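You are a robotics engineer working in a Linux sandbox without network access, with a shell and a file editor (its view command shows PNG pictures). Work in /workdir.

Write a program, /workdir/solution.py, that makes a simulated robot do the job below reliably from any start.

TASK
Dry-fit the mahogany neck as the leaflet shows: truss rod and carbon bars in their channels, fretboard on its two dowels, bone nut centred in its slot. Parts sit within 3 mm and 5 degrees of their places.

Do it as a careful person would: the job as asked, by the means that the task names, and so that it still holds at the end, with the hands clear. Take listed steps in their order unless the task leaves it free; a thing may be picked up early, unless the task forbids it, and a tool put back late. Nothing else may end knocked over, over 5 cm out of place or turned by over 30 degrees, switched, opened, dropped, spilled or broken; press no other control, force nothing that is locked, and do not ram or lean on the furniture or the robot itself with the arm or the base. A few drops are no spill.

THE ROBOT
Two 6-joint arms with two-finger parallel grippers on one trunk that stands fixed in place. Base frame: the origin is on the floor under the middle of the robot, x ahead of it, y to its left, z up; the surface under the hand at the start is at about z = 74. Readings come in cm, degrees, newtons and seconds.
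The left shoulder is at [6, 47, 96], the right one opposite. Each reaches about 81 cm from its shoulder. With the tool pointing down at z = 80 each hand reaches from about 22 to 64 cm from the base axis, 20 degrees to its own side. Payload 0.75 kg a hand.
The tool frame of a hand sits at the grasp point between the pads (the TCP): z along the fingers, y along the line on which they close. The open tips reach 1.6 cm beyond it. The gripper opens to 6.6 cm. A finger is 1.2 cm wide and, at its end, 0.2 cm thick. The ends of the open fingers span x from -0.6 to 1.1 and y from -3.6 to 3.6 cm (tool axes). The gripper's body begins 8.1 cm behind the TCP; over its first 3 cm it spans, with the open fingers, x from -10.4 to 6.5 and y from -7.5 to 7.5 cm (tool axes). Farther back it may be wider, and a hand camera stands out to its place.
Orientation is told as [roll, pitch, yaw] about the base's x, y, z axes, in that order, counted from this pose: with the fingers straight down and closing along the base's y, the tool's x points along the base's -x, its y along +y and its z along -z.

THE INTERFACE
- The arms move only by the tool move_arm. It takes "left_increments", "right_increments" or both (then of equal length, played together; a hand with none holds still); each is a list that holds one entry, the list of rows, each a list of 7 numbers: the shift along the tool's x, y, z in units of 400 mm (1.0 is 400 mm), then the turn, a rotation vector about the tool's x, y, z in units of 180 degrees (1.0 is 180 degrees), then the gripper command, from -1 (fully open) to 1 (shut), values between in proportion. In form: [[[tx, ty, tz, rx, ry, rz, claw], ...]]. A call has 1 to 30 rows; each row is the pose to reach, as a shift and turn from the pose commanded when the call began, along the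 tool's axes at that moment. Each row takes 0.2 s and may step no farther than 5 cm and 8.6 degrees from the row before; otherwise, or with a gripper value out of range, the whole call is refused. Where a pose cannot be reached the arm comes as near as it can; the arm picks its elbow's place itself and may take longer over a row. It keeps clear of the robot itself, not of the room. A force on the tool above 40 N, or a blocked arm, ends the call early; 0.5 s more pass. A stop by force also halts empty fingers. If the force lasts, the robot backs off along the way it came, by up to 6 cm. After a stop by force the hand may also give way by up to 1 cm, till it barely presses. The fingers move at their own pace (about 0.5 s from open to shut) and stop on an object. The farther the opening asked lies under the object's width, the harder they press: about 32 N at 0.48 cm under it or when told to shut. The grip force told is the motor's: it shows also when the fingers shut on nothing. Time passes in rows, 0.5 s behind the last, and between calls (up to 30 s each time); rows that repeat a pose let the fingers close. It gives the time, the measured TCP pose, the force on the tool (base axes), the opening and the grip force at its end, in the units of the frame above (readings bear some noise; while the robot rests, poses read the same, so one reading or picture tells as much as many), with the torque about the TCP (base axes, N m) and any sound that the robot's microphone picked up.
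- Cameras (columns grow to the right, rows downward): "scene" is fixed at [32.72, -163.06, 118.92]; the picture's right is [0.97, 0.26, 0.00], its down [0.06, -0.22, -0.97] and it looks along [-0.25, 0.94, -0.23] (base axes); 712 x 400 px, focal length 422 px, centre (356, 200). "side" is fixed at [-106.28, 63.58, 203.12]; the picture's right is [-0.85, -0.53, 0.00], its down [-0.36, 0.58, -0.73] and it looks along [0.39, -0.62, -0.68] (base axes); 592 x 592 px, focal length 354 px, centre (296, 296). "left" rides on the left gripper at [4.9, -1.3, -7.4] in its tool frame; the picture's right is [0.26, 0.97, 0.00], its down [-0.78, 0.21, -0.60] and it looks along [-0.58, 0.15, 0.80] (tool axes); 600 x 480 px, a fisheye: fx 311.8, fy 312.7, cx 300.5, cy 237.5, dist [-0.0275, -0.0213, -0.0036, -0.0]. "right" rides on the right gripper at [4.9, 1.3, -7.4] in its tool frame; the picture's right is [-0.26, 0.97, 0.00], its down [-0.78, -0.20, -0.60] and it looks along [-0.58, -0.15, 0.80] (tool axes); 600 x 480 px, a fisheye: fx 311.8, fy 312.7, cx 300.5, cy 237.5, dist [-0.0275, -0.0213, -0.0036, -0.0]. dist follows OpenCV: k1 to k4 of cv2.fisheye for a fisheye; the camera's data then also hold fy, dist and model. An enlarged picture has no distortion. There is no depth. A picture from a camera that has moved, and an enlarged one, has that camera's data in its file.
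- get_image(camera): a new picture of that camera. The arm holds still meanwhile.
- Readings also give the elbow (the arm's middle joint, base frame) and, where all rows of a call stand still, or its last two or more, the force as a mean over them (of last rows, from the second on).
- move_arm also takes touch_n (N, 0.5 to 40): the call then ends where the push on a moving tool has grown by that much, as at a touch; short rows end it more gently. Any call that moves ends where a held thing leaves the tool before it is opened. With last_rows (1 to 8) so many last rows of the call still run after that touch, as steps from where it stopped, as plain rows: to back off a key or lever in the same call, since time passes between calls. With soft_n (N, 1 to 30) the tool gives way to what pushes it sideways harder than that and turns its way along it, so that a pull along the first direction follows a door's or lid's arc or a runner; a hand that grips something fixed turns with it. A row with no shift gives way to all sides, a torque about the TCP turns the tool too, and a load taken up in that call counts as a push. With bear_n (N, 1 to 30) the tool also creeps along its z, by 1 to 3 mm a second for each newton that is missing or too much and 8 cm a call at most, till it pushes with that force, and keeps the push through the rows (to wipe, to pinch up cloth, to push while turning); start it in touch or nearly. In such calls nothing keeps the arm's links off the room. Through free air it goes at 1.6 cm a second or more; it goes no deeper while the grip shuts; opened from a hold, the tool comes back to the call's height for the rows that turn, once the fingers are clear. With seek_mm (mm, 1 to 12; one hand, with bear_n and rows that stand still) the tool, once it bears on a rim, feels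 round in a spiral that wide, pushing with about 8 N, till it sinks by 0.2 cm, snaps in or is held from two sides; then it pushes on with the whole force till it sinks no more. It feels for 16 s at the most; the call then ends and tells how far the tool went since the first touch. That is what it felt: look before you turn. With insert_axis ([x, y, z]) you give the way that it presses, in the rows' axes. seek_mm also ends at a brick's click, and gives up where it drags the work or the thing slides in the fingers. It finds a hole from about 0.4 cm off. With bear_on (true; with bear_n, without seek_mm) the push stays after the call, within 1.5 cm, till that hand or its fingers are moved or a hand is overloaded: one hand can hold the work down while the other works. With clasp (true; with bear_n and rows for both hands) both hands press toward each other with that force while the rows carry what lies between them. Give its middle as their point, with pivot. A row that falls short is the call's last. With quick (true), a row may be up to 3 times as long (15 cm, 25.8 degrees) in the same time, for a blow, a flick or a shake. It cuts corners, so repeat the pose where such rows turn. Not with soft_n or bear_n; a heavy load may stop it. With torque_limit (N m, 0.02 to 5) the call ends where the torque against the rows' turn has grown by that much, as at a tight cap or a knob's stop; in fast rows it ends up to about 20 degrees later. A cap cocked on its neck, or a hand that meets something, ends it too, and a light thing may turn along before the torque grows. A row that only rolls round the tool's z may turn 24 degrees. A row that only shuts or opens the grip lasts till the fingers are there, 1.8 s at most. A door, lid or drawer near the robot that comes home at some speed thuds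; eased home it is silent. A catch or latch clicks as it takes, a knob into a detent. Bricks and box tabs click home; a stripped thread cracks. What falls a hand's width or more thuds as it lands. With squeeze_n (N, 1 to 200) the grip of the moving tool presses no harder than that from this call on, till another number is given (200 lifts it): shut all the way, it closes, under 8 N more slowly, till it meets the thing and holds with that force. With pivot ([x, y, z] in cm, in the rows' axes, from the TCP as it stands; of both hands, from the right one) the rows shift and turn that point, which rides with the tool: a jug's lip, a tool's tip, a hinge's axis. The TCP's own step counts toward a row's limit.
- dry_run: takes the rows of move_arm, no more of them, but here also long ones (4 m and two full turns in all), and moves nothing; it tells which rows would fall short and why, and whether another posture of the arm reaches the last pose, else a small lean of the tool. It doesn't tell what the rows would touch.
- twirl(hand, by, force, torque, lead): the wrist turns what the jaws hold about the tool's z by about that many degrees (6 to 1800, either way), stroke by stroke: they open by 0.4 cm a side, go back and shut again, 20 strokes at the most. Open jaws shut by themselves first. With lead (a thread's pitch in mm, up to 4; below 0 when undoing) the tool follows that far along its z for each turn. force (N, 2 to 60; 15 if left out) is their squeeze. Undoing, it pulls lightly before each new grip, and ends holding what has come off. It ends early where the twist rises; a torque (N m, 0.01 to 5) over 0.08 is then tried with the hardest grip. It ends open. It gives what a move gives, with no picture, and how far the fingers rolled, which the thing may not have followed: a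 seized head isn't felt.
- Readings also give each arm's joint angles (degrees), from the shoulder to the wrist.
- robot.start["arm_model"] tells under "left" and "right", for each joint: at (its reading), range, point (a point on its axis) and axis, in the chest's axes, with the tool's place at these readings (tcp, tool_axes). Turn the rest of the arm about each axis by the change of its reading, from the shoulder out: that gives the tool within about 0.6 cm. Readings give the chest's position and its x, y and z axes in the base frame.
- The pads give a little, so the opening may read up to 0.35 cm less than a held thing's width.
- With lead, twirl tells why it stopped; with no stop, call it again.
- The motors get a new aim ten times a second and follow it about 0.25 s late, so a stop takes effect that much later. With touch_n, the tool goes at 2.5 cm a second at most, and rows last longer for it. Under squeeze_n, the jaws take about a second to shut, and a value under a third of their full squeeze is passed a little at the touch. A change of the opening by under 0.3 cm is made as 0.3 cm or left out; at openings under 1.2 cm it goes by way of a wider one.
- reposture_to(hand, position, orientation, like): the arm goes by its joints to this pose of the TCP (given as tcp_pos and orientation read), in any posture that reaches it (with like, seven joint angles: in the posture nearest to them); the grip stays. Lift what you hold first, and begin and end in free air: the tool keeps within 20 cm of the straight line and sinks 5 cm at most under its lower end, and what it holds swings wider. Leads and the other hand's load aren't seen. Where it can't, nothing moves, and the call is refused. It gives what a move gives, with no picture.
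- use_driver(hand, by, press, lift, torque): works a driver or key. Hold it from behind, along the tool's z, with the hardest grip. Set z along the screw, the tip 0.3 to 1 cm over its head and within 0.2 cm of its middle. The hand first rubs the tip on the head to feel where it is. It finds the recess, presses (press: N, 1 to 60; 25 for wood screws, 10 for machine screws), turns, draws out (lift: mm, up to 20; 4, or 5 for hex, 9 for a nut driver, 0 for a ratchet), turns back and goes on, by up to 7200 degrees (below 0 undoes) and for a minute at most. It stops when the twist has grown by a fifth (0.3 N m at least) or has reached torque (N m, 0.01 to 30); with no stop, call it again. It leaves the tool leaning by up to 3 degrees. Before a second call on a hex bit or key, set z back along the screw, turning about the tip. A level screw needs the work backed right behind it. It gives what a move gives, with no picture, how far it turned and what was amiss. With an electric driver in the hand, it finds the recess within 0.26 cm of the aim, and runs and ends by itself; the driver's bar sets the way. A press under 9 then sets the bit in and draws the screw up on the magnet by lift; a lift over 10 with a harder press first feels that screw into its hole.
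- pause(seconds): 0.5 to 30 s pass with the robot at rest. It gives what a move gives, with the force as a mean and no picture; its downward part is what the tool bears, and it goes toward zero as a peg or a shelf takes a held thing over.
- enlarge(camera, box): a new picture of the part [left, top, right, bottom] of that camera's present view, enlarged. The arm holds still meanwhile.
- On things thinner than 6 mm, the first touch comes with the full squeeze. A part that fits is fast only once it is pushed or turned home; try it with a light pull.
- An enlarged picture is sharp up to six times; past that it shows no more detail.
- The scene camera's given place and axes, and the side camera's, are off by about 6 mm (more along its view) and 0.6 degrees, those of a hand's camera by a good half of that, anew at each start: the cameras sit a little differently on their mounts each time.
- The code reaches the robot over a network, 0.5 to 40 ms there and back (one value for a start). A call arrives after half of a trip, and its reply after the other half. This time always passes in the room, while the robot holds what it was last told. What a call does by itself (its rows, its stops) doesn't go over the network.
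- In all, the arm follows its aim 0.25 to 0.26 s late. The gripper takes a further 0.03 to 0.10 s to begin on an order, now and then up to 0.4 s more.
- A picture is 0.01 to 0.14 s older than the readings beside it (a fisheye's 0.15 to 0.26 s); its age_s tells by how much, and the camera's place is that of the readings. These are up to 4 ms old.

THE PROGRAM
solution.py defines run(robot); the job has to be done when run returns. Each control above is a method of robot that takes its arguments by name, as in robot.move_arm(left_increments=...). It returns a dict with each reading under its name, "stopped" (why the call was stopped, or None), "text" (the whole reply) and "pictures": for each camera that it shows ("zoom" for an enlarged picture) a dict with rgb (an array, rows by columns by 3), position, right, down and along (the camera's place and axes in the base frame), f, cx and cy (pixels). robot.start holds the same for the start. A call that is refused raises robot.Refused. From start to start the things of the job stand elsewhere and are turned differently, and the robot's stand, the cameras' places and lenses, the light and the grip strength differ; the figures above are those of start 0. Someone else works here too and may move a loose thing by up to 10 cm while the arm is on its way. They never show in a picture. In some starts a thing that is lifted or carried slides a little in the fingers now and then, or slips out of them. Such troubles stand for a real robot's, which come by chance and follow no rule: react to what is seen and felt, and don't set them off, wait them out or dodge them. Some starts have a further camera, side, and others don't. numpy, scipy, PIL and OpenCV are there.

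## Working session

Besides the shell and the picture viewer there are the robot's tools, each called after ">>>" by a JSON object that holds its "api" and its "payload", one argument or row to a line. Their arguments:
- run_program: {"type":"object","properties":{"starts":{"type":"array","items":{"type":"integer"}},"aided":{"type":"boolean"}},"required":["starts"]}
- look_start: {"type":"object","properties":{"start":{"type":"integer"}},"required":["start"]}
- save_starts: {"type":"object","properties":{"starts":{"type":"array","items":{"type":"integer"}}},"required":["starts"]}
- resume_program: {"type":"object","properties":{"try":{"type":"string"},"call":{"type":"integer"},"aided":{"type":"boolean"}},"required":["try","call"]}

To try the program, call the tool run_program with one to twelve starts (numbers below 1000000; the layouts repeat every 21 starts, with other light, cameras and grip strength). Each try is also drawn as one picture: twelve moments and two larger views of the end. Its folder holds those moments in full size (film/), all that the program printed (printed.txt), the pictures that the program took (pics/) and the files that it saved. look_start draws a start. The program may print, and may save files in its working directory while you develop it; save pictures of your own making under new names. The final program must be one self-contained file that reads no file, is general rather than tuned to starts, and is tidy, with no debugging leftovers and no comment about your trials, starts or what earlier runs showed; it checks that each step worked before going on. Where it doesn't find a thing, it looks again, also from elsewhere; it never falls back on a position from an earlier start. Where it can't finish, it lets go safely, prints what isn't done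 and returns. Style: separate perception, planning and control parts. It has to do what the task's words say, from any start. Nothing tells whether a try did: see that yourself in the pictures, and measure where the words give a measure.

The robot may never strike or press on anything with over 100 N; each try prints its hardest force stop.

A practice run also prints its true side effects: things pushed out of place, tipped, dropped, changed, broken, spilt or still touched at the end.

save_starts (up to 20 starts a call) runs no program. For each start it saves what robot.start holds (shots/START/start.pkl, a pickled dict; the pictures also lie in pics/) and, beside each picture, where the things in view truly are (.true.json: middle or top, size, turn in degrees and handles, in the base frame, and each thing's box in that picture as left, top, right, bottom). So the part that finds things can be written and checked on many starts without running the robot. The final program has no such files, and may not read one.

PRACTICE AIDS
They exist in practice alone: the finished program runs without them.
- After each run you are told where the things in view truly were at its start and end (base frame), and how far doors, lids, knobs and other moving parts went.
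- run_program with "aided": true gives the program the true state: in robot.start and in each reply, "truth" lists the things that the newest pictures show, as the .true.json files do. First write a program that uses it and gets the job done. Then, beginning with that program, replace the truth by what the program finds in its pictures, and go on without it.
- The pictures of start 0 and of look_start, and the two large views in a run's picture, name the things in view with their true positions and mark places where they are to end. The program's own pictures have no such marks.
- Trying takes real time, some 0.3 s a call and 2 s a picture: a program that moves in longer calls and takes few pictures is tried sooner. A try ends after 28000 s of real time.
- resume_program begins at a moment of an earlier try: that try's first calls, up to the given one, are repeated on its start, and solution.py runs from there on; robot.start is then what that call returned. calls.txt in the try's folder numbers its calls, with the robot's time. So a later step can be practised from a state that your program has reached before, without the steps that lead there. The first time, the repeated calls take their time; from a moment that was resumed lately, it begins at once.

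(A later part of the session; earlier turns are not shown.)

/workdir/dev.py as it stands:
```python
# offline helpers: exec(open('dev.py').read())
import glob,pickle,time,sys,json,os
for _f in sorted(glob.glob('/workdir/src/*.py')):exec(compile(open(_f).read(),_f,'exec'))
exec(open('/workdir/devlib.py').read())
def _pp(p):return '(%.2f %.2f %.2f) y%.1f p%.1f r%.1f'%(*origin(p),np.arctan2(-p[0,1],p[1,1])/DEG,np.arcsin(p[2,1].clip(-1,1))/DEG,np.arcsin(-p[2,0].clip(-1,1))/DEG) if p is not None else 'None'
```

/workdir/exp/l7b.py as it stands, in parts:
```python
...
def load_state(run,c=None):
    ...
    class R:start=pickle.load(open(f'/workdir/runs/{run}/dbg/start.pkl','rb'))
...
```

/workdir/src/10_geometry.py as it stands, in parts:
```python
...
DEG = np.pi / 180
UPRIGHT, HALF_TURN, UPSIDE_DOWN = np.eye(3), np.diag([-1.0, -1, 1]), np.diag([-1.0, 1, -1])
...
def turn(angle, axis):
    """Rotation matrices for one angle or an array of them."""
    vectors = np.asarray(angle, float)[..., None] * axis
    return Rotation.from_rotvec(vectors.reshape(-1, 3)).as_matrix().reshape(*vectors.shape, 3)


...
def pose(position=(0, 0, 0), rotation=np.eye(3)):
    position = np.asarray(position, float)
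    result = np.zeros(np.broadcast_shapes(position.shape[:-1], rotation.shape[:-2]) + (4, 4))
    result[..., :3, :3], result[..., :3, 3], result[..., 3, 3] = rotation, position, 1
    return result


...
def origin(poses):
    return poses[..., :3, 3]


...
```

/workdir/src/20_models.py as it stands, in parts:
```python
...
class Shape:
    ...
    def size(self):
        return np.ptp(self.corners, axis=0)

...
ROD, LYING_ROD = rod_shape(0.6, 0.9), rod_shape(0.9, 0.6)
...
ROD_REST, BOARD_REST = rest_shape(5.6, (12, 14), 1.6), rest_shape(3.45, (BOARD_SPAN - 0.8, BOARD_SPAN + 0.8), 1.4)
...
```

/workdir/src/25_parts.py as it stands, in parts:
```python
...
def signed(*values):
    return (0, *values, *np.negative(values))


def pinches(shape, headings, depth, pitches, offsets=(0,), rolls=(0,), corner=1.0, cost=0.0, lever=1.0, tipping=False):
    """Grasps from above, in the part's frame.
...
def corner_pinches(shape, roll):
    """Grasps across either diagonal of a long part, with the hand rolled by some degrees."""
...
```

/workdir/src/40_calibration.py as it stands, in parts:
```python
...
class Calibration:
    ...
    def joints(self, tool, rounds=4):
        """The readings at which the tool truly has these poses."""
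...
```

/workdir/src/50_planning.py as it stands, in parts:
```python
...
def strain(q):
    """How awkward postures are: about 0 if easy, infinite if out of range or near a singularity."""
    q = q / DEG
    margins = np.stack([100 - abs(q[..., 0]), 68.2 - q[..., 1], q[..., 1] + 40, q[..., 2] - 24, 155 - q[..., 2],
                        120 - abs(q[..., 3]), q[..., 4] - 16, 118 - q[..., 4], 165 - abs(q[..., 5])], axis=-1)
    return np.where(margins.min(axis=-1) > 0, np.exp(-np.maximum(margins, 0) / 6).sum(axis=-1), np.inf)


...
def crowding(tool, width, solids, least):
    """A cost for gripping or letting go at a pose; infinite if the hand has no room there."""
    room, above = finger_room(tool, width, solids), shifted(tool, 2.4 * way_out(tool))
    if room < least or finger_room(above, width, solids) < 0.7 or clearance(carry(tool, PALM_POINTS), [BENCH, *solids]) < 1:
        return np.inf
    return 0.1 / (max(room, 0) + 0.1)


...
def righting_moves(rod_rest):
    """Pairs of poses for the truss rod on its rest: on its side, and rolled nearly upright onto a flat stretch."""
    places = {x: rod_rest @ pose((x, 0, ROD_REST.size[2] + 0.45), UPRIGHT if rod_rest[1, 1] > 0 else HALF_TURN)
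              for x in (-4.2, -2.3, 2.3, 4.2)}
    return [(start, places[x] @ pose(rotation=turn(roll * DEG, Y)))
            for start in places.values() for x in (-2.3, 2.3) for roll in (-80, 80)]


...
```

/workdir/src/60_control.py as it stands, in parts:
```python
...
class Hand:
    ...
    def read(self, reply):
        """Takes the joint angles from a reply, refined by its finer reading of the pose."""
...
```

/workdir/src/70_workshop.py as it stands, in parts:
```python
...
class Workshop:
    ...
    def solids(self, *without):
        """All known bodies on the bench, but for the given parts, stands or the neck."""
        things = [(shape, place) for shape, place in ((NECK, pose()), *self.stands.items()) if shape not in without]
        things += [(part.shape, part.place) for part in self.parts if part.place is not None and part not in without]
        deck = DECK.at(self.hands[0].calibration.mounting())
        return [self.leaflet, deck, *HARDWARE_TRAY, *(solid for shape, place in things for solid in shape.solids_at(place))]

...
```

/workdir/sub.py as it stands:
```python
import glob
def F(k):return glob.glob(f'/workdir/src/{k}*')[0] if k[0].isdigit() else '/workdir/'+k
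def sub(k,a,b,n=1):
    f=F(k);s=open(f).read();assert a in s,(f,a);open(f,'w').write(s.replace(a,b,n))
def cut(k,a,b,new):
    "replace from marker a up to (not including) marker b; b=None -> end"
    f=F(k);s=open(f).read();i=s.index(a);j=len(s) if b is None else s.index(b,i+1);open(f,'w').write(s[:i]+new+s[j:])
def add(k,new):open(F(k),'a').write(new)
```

```bash
cd /workdir && cat src/25_parts.py exp/lyrod.py
```

```text
# ======================================================================================================
# The parts: where each belongs, how it can lie, and how it can be gripped
# ======================================================================================================
POINTING_DOWN = np.array([[0, 1, 0], [1, 0, 0], [0, 0, -1.0]])
GRASP = np.dtype([("tool", float, (4, 4)), ("width", float), ("cost", float)])


def signed(*values):
    return (0, *values, *np.negative(values))


def pinches(shape, headings, depth, pitches, offsets=(0,), rolls=(0,), corner=1.0, cost=0.0, lever=1.0, tipping=False):
    """Grasps from above, in the part's frame.

    The pads close along x turned by the heading. A point of the tips' edge, from their middle (corner 0)
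    to their lower corner (1), lies so deep under the part's top and so far along y from its centre.
    If the part tips between rolled pads, they are centred on it as it then stands.
    """
    table = np.array(list(itertools.product(headings, pitches, rolls, offsets)), float)
    heading, pitch, roll = table[:, :3].T * DEG
    rotation = turn(heading, Z) @ POINTING_DOWN @ turn(roll, X) @ turn(pitch, Y)
    centres, solid = table[:, 3:] * Y, shape.solids[0]
    slopes = rotation[..., 1] * (1, 1, 0) @ solid.planes[:, :3].T
    width = 2 * (-solid.heights(centres) / np.maximum(slopes, 1e-6)).min(axis=1)
    edge = TIP - np.outer(np.clip(rotation[:, 2, 0] * 4, -1, 1), X) * corner * np.ptp(TIP_X) / 2
    height = shape.size[2] / 2 - depth - width / 2 * abs(np.sin(roll)) * (not tipping)
    centres = centres - tipping * (shape.size[2] - depth) * rotation[:, 2:, 1] * rotation[..., 1] * (1, 1, 0)
    grasps = np.zeros(len(table), GRASP)
    grasps["tool"] = pose(centres + np.outer(height, Z) - dot(rotation, edge[:, None]), rotation)
    grasps["width"] = width
    grasps["cost"] = cost + pitch ** 2 + (roll / 0.14) ** 2 + (table[:, 3] / lever) ** 2
    return grasps[grasps["width"] < FULL_OPENING - 0.35]


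def lying_pinches(shape, headings, depth):
    """Grasps from above for a small part that has fallen over."""
    fallen = pose(rotation=shape.stances[1][0])
    grasps = pinches(Shape(shape.solids_at(fallen), shape.edges), headings, depth, signed(15, 30, 42, 52), rolls=signed(4))
    grasps["tool"] = inverse(fallen) @ grasps["tool"]
    return grasps


def corner_pinches(shape, roll):
    """Grasps across either diagonal of a long part, with the hand rolled by some degrees."""
    level = pinches(shape, (0, 180), 0.87, signed(10, 20, 30, 38, 45), signed(1.5, 3), lever=2.5)
    grasps = np.concatenate([level, level])
    grasps["tool"] = np.concatenate([pose(rotation=turn(side * roll * DEG, Y)) @ level["tool"] for side in (-1, 1)])
    grasps["width"] += 0.1
    return grasps


@dataclass(eq=False)
class Kind:
    """A kind of part.

    It sinks by `seat` into its goal, and gets in if its marks are within their slack. It is offered leaning by
    `lean` degrees and short of its stop by `backoff`; the stop lies `onward`, or else at the end that goes in first.
    If its groove is open at one end, it can lie in there as far from the stop as its `play`.
    If it has flat sides, the pads turn it flush with them, and it may go in rolled by one of its `cants`.
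    It is rocked `across` its groove, or in circles if it has none. It is pushed with up to `firmness` newtons, and
    counts as seated within its tolerance. If a transfer costs more than its ease, it is better moved to another
    place first; its rough grasps are good only for that.
    """
    name: str
    shape: Shape
    goals: list
    seat: float
    marks: list
    slack: list
    grasps: np.ndarray
    symmetries: np.ndarray
    yaws: np.ndarray
    tilts: np.ndarray
    lean: float = 0.0
    backoff: float = 0.0
    play: float = 0.0
    onward: np.ndarray = None
    cants: tuple = (0,)
    across: tuple = (1, 0, 0)
    firmness: float = 16.0
    tolerance: tuple = (0.3, 0.3)
    ease: float = 4.0
    rough_grasps: tuple = ()

    @property
    def long(self):
        return bool(self.shape.size.max() > 10)

    @property
    def doubt(self):
        """How far off a guess of its pose may be."""
        return spread(0.3, 1.0 if self.long else 5.0)

    @property
    def looseness(self):
        """How far off a guess of its pose in the fingers may be, in the tool's axes."""
        return spread((0.3, 0.08, 0.3), (2, 4, 2)) if self.long else spread((0.15, 0.04, 0.15), (1, 10, 1))

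    @property
    def slips(self):
        """Twists in the tool frame by which it may have slid between the pads, the smallest first."""
        steps = (signed(0.7, 1.4), signed(1.5, 3, 5, 8)) if self.long else (signed(0.5), signed(12, 25, 40))
        twists = [np.array([along, 0, 0, 0, pitch * DEG, yaw * DEG])
                  for along, pitch, yaw in itertools.product(*steps, signed(2, 4) if self is BOARD_KIND else (0,))]
        return sorted(twists, key=lambda twist: abs(twist[0]) + abs(twist[3:]).sum() * self.shape.size.max() / 2)[1:]


def part_kinds():
    """The parts in the leaflet's order."""
    pitches, alone, slight = signed(10, 20, 30, 38, 45, 50), pose()[None], np.arange(-4, 4.1, 0.5)
    rod = Kind("truss rod", ROD, [pose((0, ROD_CHANNEL_END - 21.4, NECK_TOP - 0.45))], 0.9,
               [(0, -18.4, -0.45), (0, 21.4, -0.45)], [(0.025, 0.08, 0.08), (0.1, 0.1, 0.25)],
               pinches(ROD, (0, 180), 0.48, pitches, signed(1, 2, 3), signed(4, 8), lever=2.5, tipping=True),
               alone, np.arange(360), slight, lean=2.5, backoff=0.4, play=4.0, onward=Y, cants=signed(4, 8),
               tolerance=(0.25, 0.25))
    bar = Kind("carbon bar", BAR, [pose((x, np.mean(BAR_CHANNEL_Y), NECK_TOP - 0.3)) for x in (BAR_CHANNEL_X, -BAR_CHANNEL_X)],
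               0.6, [(0, -18, -0.3), (0, 18, -0.3)], [(0.025, 0.08, 0.08), (0.1, 0.1, 0.25)],
               pinches(BAR, (0, 180), 0.32, pitches, signed(2, 4, 6, 8, 10), signed(4, 8), lever=8, tipping=True),
               alone, np.arange(-90, 90), slight, lean=2.5, backoff=0.3, cants=signed(4, 8))
    rolled = pose(rotation=np.concatenate([turn(np.arange(0, 360, 10) * DEG, Z) @ end for end in (UPRIGHT, UPSIDE_DOWN)]))
    dowel = Kind("dowel", DOWEL, [pose((*hole, NECK_TOP - 0.3)) for hole in DOWEL_HOLES], 1.2,
                 [(0, 0, -0.9), (0, 0, 0.9)], [(0.03, 0.03, 0.12), (0.07, 0.07, 0.12)],
                 np.concatenate([pinches(DOWEL, [0], 0.6, signed(10, 20, 30, 38, 45, 50, 55), corner=0.5),
                                 pinches(DOWEL, [0], 0.35, (-50, -45, -40, 40, 45, 50), corner=-0.4, cost=1.5)]),
                 rolled, np.arange(0, 180, 20), np.zeros(1), across=(0, 0, 0), firmness=32,
                 rough_grasps=[lying_pinches(DOWEL, [0], 0.46)])
    deep = [pinches(BOARD, (0, 180), min(1.3, 1.7 - 6 * np.sin(roll * DEG)), signed(10, 20, 30),
                    signed(4, 7, 10, 17) if roll < 9 else signed(3, 6, 9), (roll, -roll), lever=12)
            for roll in (1, 4, 6, 8, 10, 11.5, 13)]
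    board = Kind("fretboard", BOARD, [pose((0, BOARD_Y, NECK_TOP + 0.3))], 0.6,
                 [*((x, y - BOARD_Y, -0.3) for x, y in DOWEL_HOLES), (-2.5, 0, -0.3)],
                 [(0.03, 0.03, 0.08), (0.08, 0.08, 0.25), (0.2, 0.2, 0.15)],
                 pinches(BOARD, (0, 180), 0.5, pitches, signed(1, 2, 3), signed(3, 5), lever=2.5),
                 alone, np.arange(360), 2 * slight, lean=1.3, across=(0, 0, 0), ease=2.5,
                 rough_grasps=[*deep, pinches(BOARD, (0, 180), 0.38, signed(10, 20, 30), signed(4, 8), signed(3, 5), cost=1, lever=12)])
    turned = pose(rotation=np.array([UPRIGHT, HALF_TURN, UPSIDE_DOWN, HALF_TURN @ UPSIDE_DOWN]))
    nut = Kind("nut", NUT, [pose((0, np.mean(NUT_SLOT), NECK_TOP + 0.3), turn(np.pi / 2, Z))], 0.3,
               [(0, -2.15, -0.6), (0, 2.15, -0.6), (0, 0, 0.6)], [(0.08, 0.035, 0.08)] * 2 + [(0.15, 0.06, 0.1)],
               np.concatenate([pinches(NUT, [0], 0.28, (*pitches, 54, -54), signed(0.8, 1.5), signed(4, 8, 12), lever=2, tipping=True),
                               pinches(NUT, [0], 0.28, (-54, -50, 50, 54), (-1.5, 1.5), (-16.5, 16.5), lever=2, tipping=True),
                               pinches(NUT, [90], 0.35, pitches, corner=0.6, cost=1.5),
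                               pinches(NUT, [90], 0.4, (-50, -45, -40, 40, 45, 50), corner=-0.62, cost=4)]),
               turned, np.arange(0, 180, 5), np.arange(-40, 41, 5), backoff=0.2, onward=-Y, cants=signed(4, 8, 12, 16.5),
               across=(0, 1, 0), firmness=4, tolerance=(0.2, 0.3), rough_grasps=[lying_pinches(NUT, (0, 90), 0.38)])
    return rod, bar, dowel, board, nut


KINDS = ROD_KIND, BAR_KIND, DOWEL_KIND, BOARD_KIND, NUT_KIND = part_kinds()
ROD_ON_ITS_SIDE = replace(ROD_KIND, shape=LYING_ROD, grasps=corner_pinches(LYING_ROD, 39), cants=(0,))
BOARD_BY_ITS_HEEL = replace(BOARD_KIND, rough_grasps=(), grasps=pinches(
    BOARD, (0, 180), 0.5, signed(10, 20, 30), (-21.0, -21.6, -22.2, -22.7), signed(6, 8, 10, 11.5, 13), lever=8))


@dataclass(eq=False)
class Part:
    """One part, with its pose as far as known, its earlier one while it is looked for, and its goal once it is seated.

    While it is held: its pose in the tool frame, its width between the pads, and where it was taken from.
    It is stubborn if pressing did not bring it home. It is to be gripped higher than usual by its lift.
    """
    kind: Kind
    place: np.ndarray = None
    goal: np.ndarray = None
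    hold: np.ndarray = None
    width: float = None
    home: np.ndarray = None
    earlier: np.ndarray = None
    stubborn: bool = False
    lift: float = 0.0

    @property
    def shape(self):
        return self.kind.shape

    @property
    def fallen(self):
        return not self.kind.long and abs(self.place[2, 2]) < 0.5

    @property
    def overhang(self):
        """How far its far end may droop while it is held off its middle."""
        return 0.15 * max(0.0, abs(point(inverse(self.hold), TIP) @ self.shape.axis) - 3) * (self.kind is BOARD_KIND)

    def nearest(self, goal):
        """Of the poses that are equivalent to a goal, the one that is most like its own."""
        goals = goal @ self.kind.symmetries
        return goals[norm(twist_between(self.place, goals, origin(goal))[:, 3:]).argmin()]

    def engages(self, goal):
        """Tells whether it is partly in its seat, where it may be pressed and slid home."""
        offsets = carry(self.place, self.kind.marks) - carry(goal, self.kind.marks)
        return offsets[:, 2].min() < self.kind.seat - 0.12 and np.all(abs(offsets[:, :2]) < (0.45, 0.45 + self.kind.play))


def toppled(goal):
    """Poses in which a dowel may lie beside its hole."""
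    return [pose(origin(goal) + 0.6 * (Z + heading @ X), heading @ turn(np.pi / 2, Y)) for heading in turn(np.arange(0, 360, 30) * DEG, Z)]


def lies_on_rest(board):
    return abs(board[2, 3] - BOARD_REST.size[2] - 0.3) < 0.35 and board[2, 2] > np.cos(9 * DEG)


def nut_is_askew(offsets):
    """Tells from its marks' offsets whether the nut leans away from the fretboard, or stands on the far rim of its slot."""
    foot = offsets[:2].mean(axis=0)
    return offsets[2, 1] - foot[1] > 0.13 or offsets[:2, 1].max() > (0.15 if foot[2] > 0.18 else 0.3)
exec(open('/workdir/exp/l7b.py').read().split("if __name__")[0])
import glob
for s in (126,127,128,129,130,131,132,154,134,135,115,117,139,121,123,143,125,110,107,108):
    run=[r.split('/')[-1] for r in glob.glob(f'/workdir/runs/04[23]_start{s}')]
    if not run:continue
    w=load_state(run[-1]);rod=w.parts[0]
    if ROD_REST not in w.stands or rod.place is None:print(s,'no rest');continue
    t=w.plan(rod,rod.place,ROD_KIND.goals[0]);hand=t.hand
    if not hand:print(s,'no plan');continue
    rod.hold=inverse(t.grasp['tool']);rod.place=None
    ly=hand.held=replace(rod,kind=ROD_ON_ITS_SIDE,width=.9);S=w.solids();t0=time.time()
    R=w.stands[ROD_REST]
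    T=[w.plan(ly,a,b,seat=0) for a,b in righting_moves(R) if is_free(LYING_ROD,a,S,0) and is_free(LYING_ROD,b,S,0) and easiest_pose(hand,a,S) is not None]
    b=min(T,key=lambda t:t.cost,default=Transfer())
    print(s,s%21,len(T),sum(np.isfinite(t.cost) for t in T),'%.1f'%b.cost,'%.0fs'%(time.time()-t0),end=' ')
    if b.hand:
        g=b.grasp['tool'];J=b.hand.calibration.joints
        print(b.hand.side,(inverse(R)@b.start)[0,3].round(1),(inverse(R)@b.goal)[0,3].round(1),(b.start@g)[:3,2].round(2),(b.goal@g)[:3,2].round(2),(J(b.start@g)/DEG).round(),(J(b.goal@g)/DEG).round(),end='')
    print()
```

```bash
cd /workdir && export OPENBLAS_NUM_THREADS=1 && cat > exp/lyrod2.py <<'EOF'
exec(open('/workdir/exp/l7b.py').read().split("if __name__")[0])
import glob
for s in (127,128,130,131,132,154,117):
    run=[r.split('/')[-1] for r in glob.glob(f'/workdir/runs/04[23]_start{s}')]
    w=load_state(run[-1]);rod=w.parts[0]
    rod.place=None
    S=w.solids();R=w.stands[ROD_REST]
    print(s,'rest',origin(R).round(1),np.round(np.arctan2(R[1,0],R[0,0])/DEG))
    rot=UPRIGHT if R[1,1]>0 else HALF_TURN
    for hand in w.hands:
      for roll in (-45,-39,-30,30,39,45):
        out=[]
        for x in (-4.2,-2.3,2.3,4.2):
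            place=R@pose((x,0,ROD_REST.size[2]+.45),rot)
            g=pinches(LYING_ROD,(0,180),0.87,signed(10,20,30,38,45),signed(1.5,3),lever=2.5)
            tools=place@pose(rotation=turn(roll*DEG,Y))@g['tool']
            st=strain(hand.calibration.joints(tools,rounds=1))
            steep=tools[:,2,2]<-.52
            ok=np.isfinite(st)&steep
            cr=[crowding(t,1.0,S,0.02) for t in tools[ok]]
            out.append('%d/%d/%d'%(steep.sum(),ok.sum(),np.isfinite(cr).sum()))
        print('  ',hand.side,roll,out)
EOF
python3 exp/lyrod2.py
```

```text
127 rest [-13.   -9.2   0. ] -4.0
   right -45 ['90/53/0', '90/50/0', '90/45/0', '90/43/34']
   right -39 ['110/49/0', '110/46/0', '110/38/0', '110/37/37']
   right -30 ['110/36/0', '110/32/0', '110/22/10', '110/21/21']
   right 30 ['110/60/0', '110/56/11', '110/43/18', '110/37/12']
   right 39 ['110/51/0', '110/46/0', '110/33/0', '110/27/0']
   right 45 ['90/35/0', '90/29/0', '90/15/0', '90/8/0']
   left -45 ['90/35/0', '90/31/0', '90/24/0', '90/18/14']
   left -39 ['110/29/0', '110/22/0', '110/17/0', '110/14/14']
   left -30 ['110/19/0', '110/21/0', '110/35/14', '110/35/30']
   left 30 ['110/25/0', '110/17/0', '110/0/0', '110/0/0']
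   left 39 ['110/11/0', '110/5/0', '110/0/0', '110/0/0']
   left 45 ['90/0/0', '90/0/0', '90/0/0', '90/0/0']
128 rest [-14.3  -5.6   0. ] 7.0
   right -45 ['90/47/0', '90/47/0', '90/46/0', '90/46/24']
   right -39 ['110/56/0', '110/51/0', '110/49/0', '110/51/31']
   right -30 ['110/45/0', '110/48/0', '110/45/5', '110/45/25']
   right 30 ['110/104/0', '110/96/12', '110/69/44', '110/55/30']
   right 39 ['110/89/0', '110/76/0', '110/43/1', '110/29/0']
   right 45 ['90/65/0', '90/50/0', '90/18/0', '90/1/0']
   left -45 ['90/0/0', '90/0/0', '90/0/0', '90/0/0']
   left -39 ['110/0/0', '110/0/0', '110/0/0', '110/0/0']
   left -30 ['110/0/0', '110/0/0', '110/0/0', '110/0/0']
   left 30 ['110/0/0', '110/0/0', '110/0/0', '110/0/0']
   left 39 ['110/0/0', '110/0/0', '110/0/0', '110/0/0']
   left 45 ['90/0/0', '90/0/0', '90/0/0', '90/0/0']
130 rest [-14.8 -10.7   0. ] -3.0
   right -45 ['90/55/0', '90/55/0', '90/51/0', '90/48/25']
   right -39 ['110/59/0', '110/55/0', '110/51/0', '110/48/38']
   right -30 ['110/43/0', '110/38/0', '110/33/5', '110/37/23']
   right 30 ['110/95/0', '110/87/10', '110/66/41', '110/56/31']
   right 39 ['110/79/0', '110/72/0', '110/49/5', '110/38/0']
   right 45 ['90/59/0', '90/51/0', '90/25/0', '90/15/0']
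   left -45 ['90/1/0', '90/0/0', '90/0/0', '90/0/0']
   left -39 ['110/1/0', '110/0/0', '110/0/0', '110/0/0']
   left -30 ['110/1/0', '110/0/0', '110/0/0', '110/0/0']
   left 30 ['110/0/0', '110/0/0', '110/0/0', '110/0/0']
   left 39 ['110/0/0', '110/0/0', '110/0/0', '110/0/0']
   left 45 ['90/0/0', '90/0/0', '90/0/0', '90/0/0']
131 rest [-12.3  -6.    0. ] -3.0
   right -45 ['90/51/0', '90/48/0', '90/42/0', '90/41/31']
   right -39 ['110/50/0', '110/48/0', '110/44/0', '110/42/33']
   right -30 ['110/33/0', '110/31/0', '110/41/16', '110/52/27']
   right 30 ['110/89/0', '110/80/30', '110/58/33', '110/48/23']
   right 39 ['110/74/0', '110/65/0', '110/40/1', '110/27/0']
   right 45 ['90/52/0', '90/43/0', '90/17/0', '90/4/0']
   left -45 ['90/0/0', '90/0/0', '90/0/0', '90/0/0']
   left -39 ['110/0/0', '110/0/0', '110/0/0', '110/0/0']
   left -30 ['110/0/0', '110/0/0', '110/0/0', '110/0/0']
   left 30 ['110/0/0', '110/0/0', '110/0/0', '110/0/0']
   left 39 ['110/0/0', '110/0/0', '110/0/0', '110/0/0']
   left 45 ['90/0/0', '90/0/0', '90/0/0', '90/0/0']
132 rest [-15.7  -7.8   0. ] -1.0
   right -45 ['90/54/0', '90/51/0', '90/46/0', '90/43/42']
   right -39 ['110/49/0', '110/46/0', '110/39/0', '110/37/37']
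   right -30 ['110/38/0', '110/32/0', '110/22/21', '110/22/22']
   right 30 ['110/59/44', '110/54/11', '110/41/31', '110/35/10']
   right 39 ['110/50/0', '110/45/0', '110/31/0', '110/24/0']
   right 45 ['90/33/0', '90/29/0', '90/14/0', '90/6/0']
   left -45 ['90/45/0', '90/42/0', '90/36/0', '90/35/30']
   left -39 ['110/41/0', '110/40/0', '110/26/0', '110/24/24']
   left -30 ['110/25/0', '110/22/0', '110/18/18', '110/17/17']
   left 30 ['110/43/28', '110/38/1', '110/25/15', '110/18/1']
   left 39 ['110/34/0', '110/29/0', '110/11/0', '110/5/0']
   left 45 ['90/18/0', '90/12/0', '90/1/0', '90/0/0']
154 rest [-12.7  -6.8   0. ] 4.0
   right -45 ['90/48/0', '90/47/0', '90/41/0', '90/41/28']
   right -39 ['110/52/0', '110/53/0', '110/46/0', '110/44/26']
   right -30 ['110/45/0', '110/45/0', '110/58/21', '110/79/56']
   right 30 ['110/68/29', '110/56/13', '110/14/0', '110/0/0']
   right 39 ['110/45/0', '110/31/0', '110/0/0', '110/0/0']
   right 45 ['90/20/0', '90/3/0', '90/0/0', '90/0/0']
   left -45 ['90/0/0', '90/0/0', '90/0/0', '90/0/0']
   left -39 ['110/0/0', '110/0/0', '110/0/0', '110/0/0']
   left -30 ['110/0/0', '110/0/0', '110/0/0', '110/0/0']
   left 30 ['110/0/0', '110/0/0', '110/0/0', '110/0/0']
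   left 39 ['110/0/0', '110/0/0', '110/0/0', '110/0/0']
   left 45 ['90/0/0', '90/0/0', '90/0/0', '90/0/0']
117 rest [-14.1  -6.8   0. ] -4.0
   right -45 ['90/59/0', '90/57/0', '90/54/0', '90/53/32']
   right -39 ['110/70/0', '110/68/0', '110/65/0', '110/61/45']
   right -30 ['110/61/0', '110/57/0', '110/51/30', '110/45/35']
   right 30 ['110/110/0', '110/110/30', '110/108/60', '110/105/60']
   right 39 ['110/110/0', '110/108/0', '110/101/20', '110/94/20']
   right 45 ['90/90/0', '90/89/0', '90/80/0', '90/72/0']
   left -45 ['90/6/0', '90/6/0', '90/1/0', '90/0/0']
   left -39 ['110/5/0', '110/3/0', '110/1/0', '110/0/0']
   left -30 ['110/3/0', '110/4/0', '110/1/0', '110/0/0']
   left 30 ['110/0/0', '110/0/0', '110/0/0', '110/0/0']
   left 39 ['110/0/0', '110/0/0', '110/0/0', '110/0/0']
   left 45 ['90/0/0', '90/0/0', '90/0/0', '90/0/0']
```

```bash
cd /workdir && export OPENBLAS_NUM_THREADS=1 && python3 - <<'EOF'
from sub import *
sub('25','corner_pinches(LYING_ROD, 39)','corner_pinches(LYING_ROD, 43)')
sub('50','for roll in (-80, 80)]','for roll in (-74, 74)]')
EOF
python3 exp/lyrod.py
```

```text
126 0 12 2 0.9 1s right 4.2 2.3 [ 0.68 -0.16 -0.72] [-0.5  -0.18 -0.84] [ 44.  29. 130. -96.  37.  48.] [ 25.  47.  80.   6.  85. -70.]
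127 1 12 2 1.8 0s right 4.2 -2.3 [ 0.68  0.12 -0.72] [-0.49  0.21 -0.84] [ 60.  46.  90. -72.  33.  30.] [ 43.  61.  51.  29.  82. -46.]
128 2 12 2 1.6 0s right 4.2 2.3 [ 0.68  0.08 -0.73] [-0.51 -0.06 -0.86] [  42.   35.  116. -110.   25. -131.] [ 28.  63.  48.  10.  99. 111.]
129 3 12 2 0.9 1s right 4.2 2.3 [ 0.69 -0.1  -0.72] [-0.48 -0.23 -0.84] [ 51.  27. 135. -98.  39.  55.] [ 31.  43.  88.   6.  82. -68.]
130 4 12 2 1.2 0s right 4.2 2.3 [ 0.68 -0.03 -0.73] [-0.51  0.02 -0.86] [  41.   35.  113.  -89.   33. -140.] [ 24.  62.  49.  18. 101. 117.]
131 5 12 2 1.4 0s right 4.2 -2.3 [ 0.68 -0.03 -0.73] [-0.51  0.02 -0.86] [ 41.  37. 108. -89.  30.  30.] [ 27.  56.  61.  15.  92. -67.]
132 6 12 2 1.7 0s right 4.2 -2.3 [ 0.67  0.17 -0.72] [-0.51  0.18 -0.84] [ 64.  45.  91. -75.  33.  30.] [ 47.  62.  50.  26.  84. -46.]
154 7 4 0 inf 0s 
134 8 12 2 0.8 0s right 4.2 2.3 [ 0.68  0.01 -0.73] [-0.51 -0.01 -0.86] [ 52.  32. 121. -97.  33.  44.] [ 32.  51.  71.  14.  86. -69.]
135 9 12 2 0.9 1s right 4.2 2.3 [ 0.68 -0.12 -0.72] [-0.49 -0.22 -0.84] [ 49.  31. 124. -96.  36.  46.] [ 32.  51.  72.   1.  89. -64.]
115 10 12 2 0.8 1s right 4.2 2.3 [ 0.68 -0.05 -0.73] [-0.51  0.04 -0.86] [ 56.  29. 129. -91.  37.  60.] [ 30.  42.  90.  20.  75. -61.]
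117 12 6 1 1.1 0s right 4.2 -2.3 [ 0.68 -0.05 -0.73] [-0.51  0.04 -0.86] [ 55.  30. 128. -95.  37.  55.] [ 34.  39.  97.  18.  72. -63.]
139 13 12 2 0.8 1s right 4.2 2.3 [ 0.68  0.   -0.73] [-0.52 -0.   -0.86] [ 69.  35. 115. -78.  42.  46.] [ 44.  48.  79.  19.  80. -53.]
121 16 12 2 1.1 0s right 4.2 2.3 [ 0.67 -0.17 -0.72] [-0.51 -0.18 -0.84] [  34.   31.  124. -106.   32.   44.] [ 20.  54.  65.  -1.  93. -74.]
123 18 12 2 1.0 0s right 4.2 2.3 [ 0.68  0.04 -0.73] [-0.51 -0.03 -0.86] [  49.   32.  121. -100.   28.   49.] [ 31.  54.  66.  13.  87. -66.]
143 17 12 2 1.1 0s right 4.2 2.3 [ 0.68 -0.03 -0.73] [-0.51  0.02 -0.86] [  44.   34.  117. -102.   27.   45.] [ 27.  57.  59.   9.  89. -64.]
125 20 12 3 0.9 1s right 4.2 2.3 [ 0.67 -0.17 -0.72] [-0.51 -0.17 -0.84] [ 52.  30. 128. -90.  40.  51.] [ 31.  46.  82.   5.  83. -60.]
110 5 12 2 1.4 0s right 4.2 -2.3 [ 0.68 -0.03 -0.73] [-0.51  0.02 -0.86] [ 41.  37. 108. -89.  30.  31.] [ 27.  56.  61.  16.  92. -67.]
107 2 12 2 1.6 0s right 4.2 2.3 [ 0.68  0.08 -0.73] [-0.51 -0.06 -0.86] [  42.   35.  115. -108.   24. -133.] [ 28.  63.  46.  10.  99. 112.]
108 3 12 2 0.9 1s right 4.2 2.3 [ 0.69 -0.1  -0.72] [-0.48 -0.23 -0.84] [ 51.  27. 135. -98.  39.  56.] [ 30.  43.  88.   6.  82. -68.]
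```

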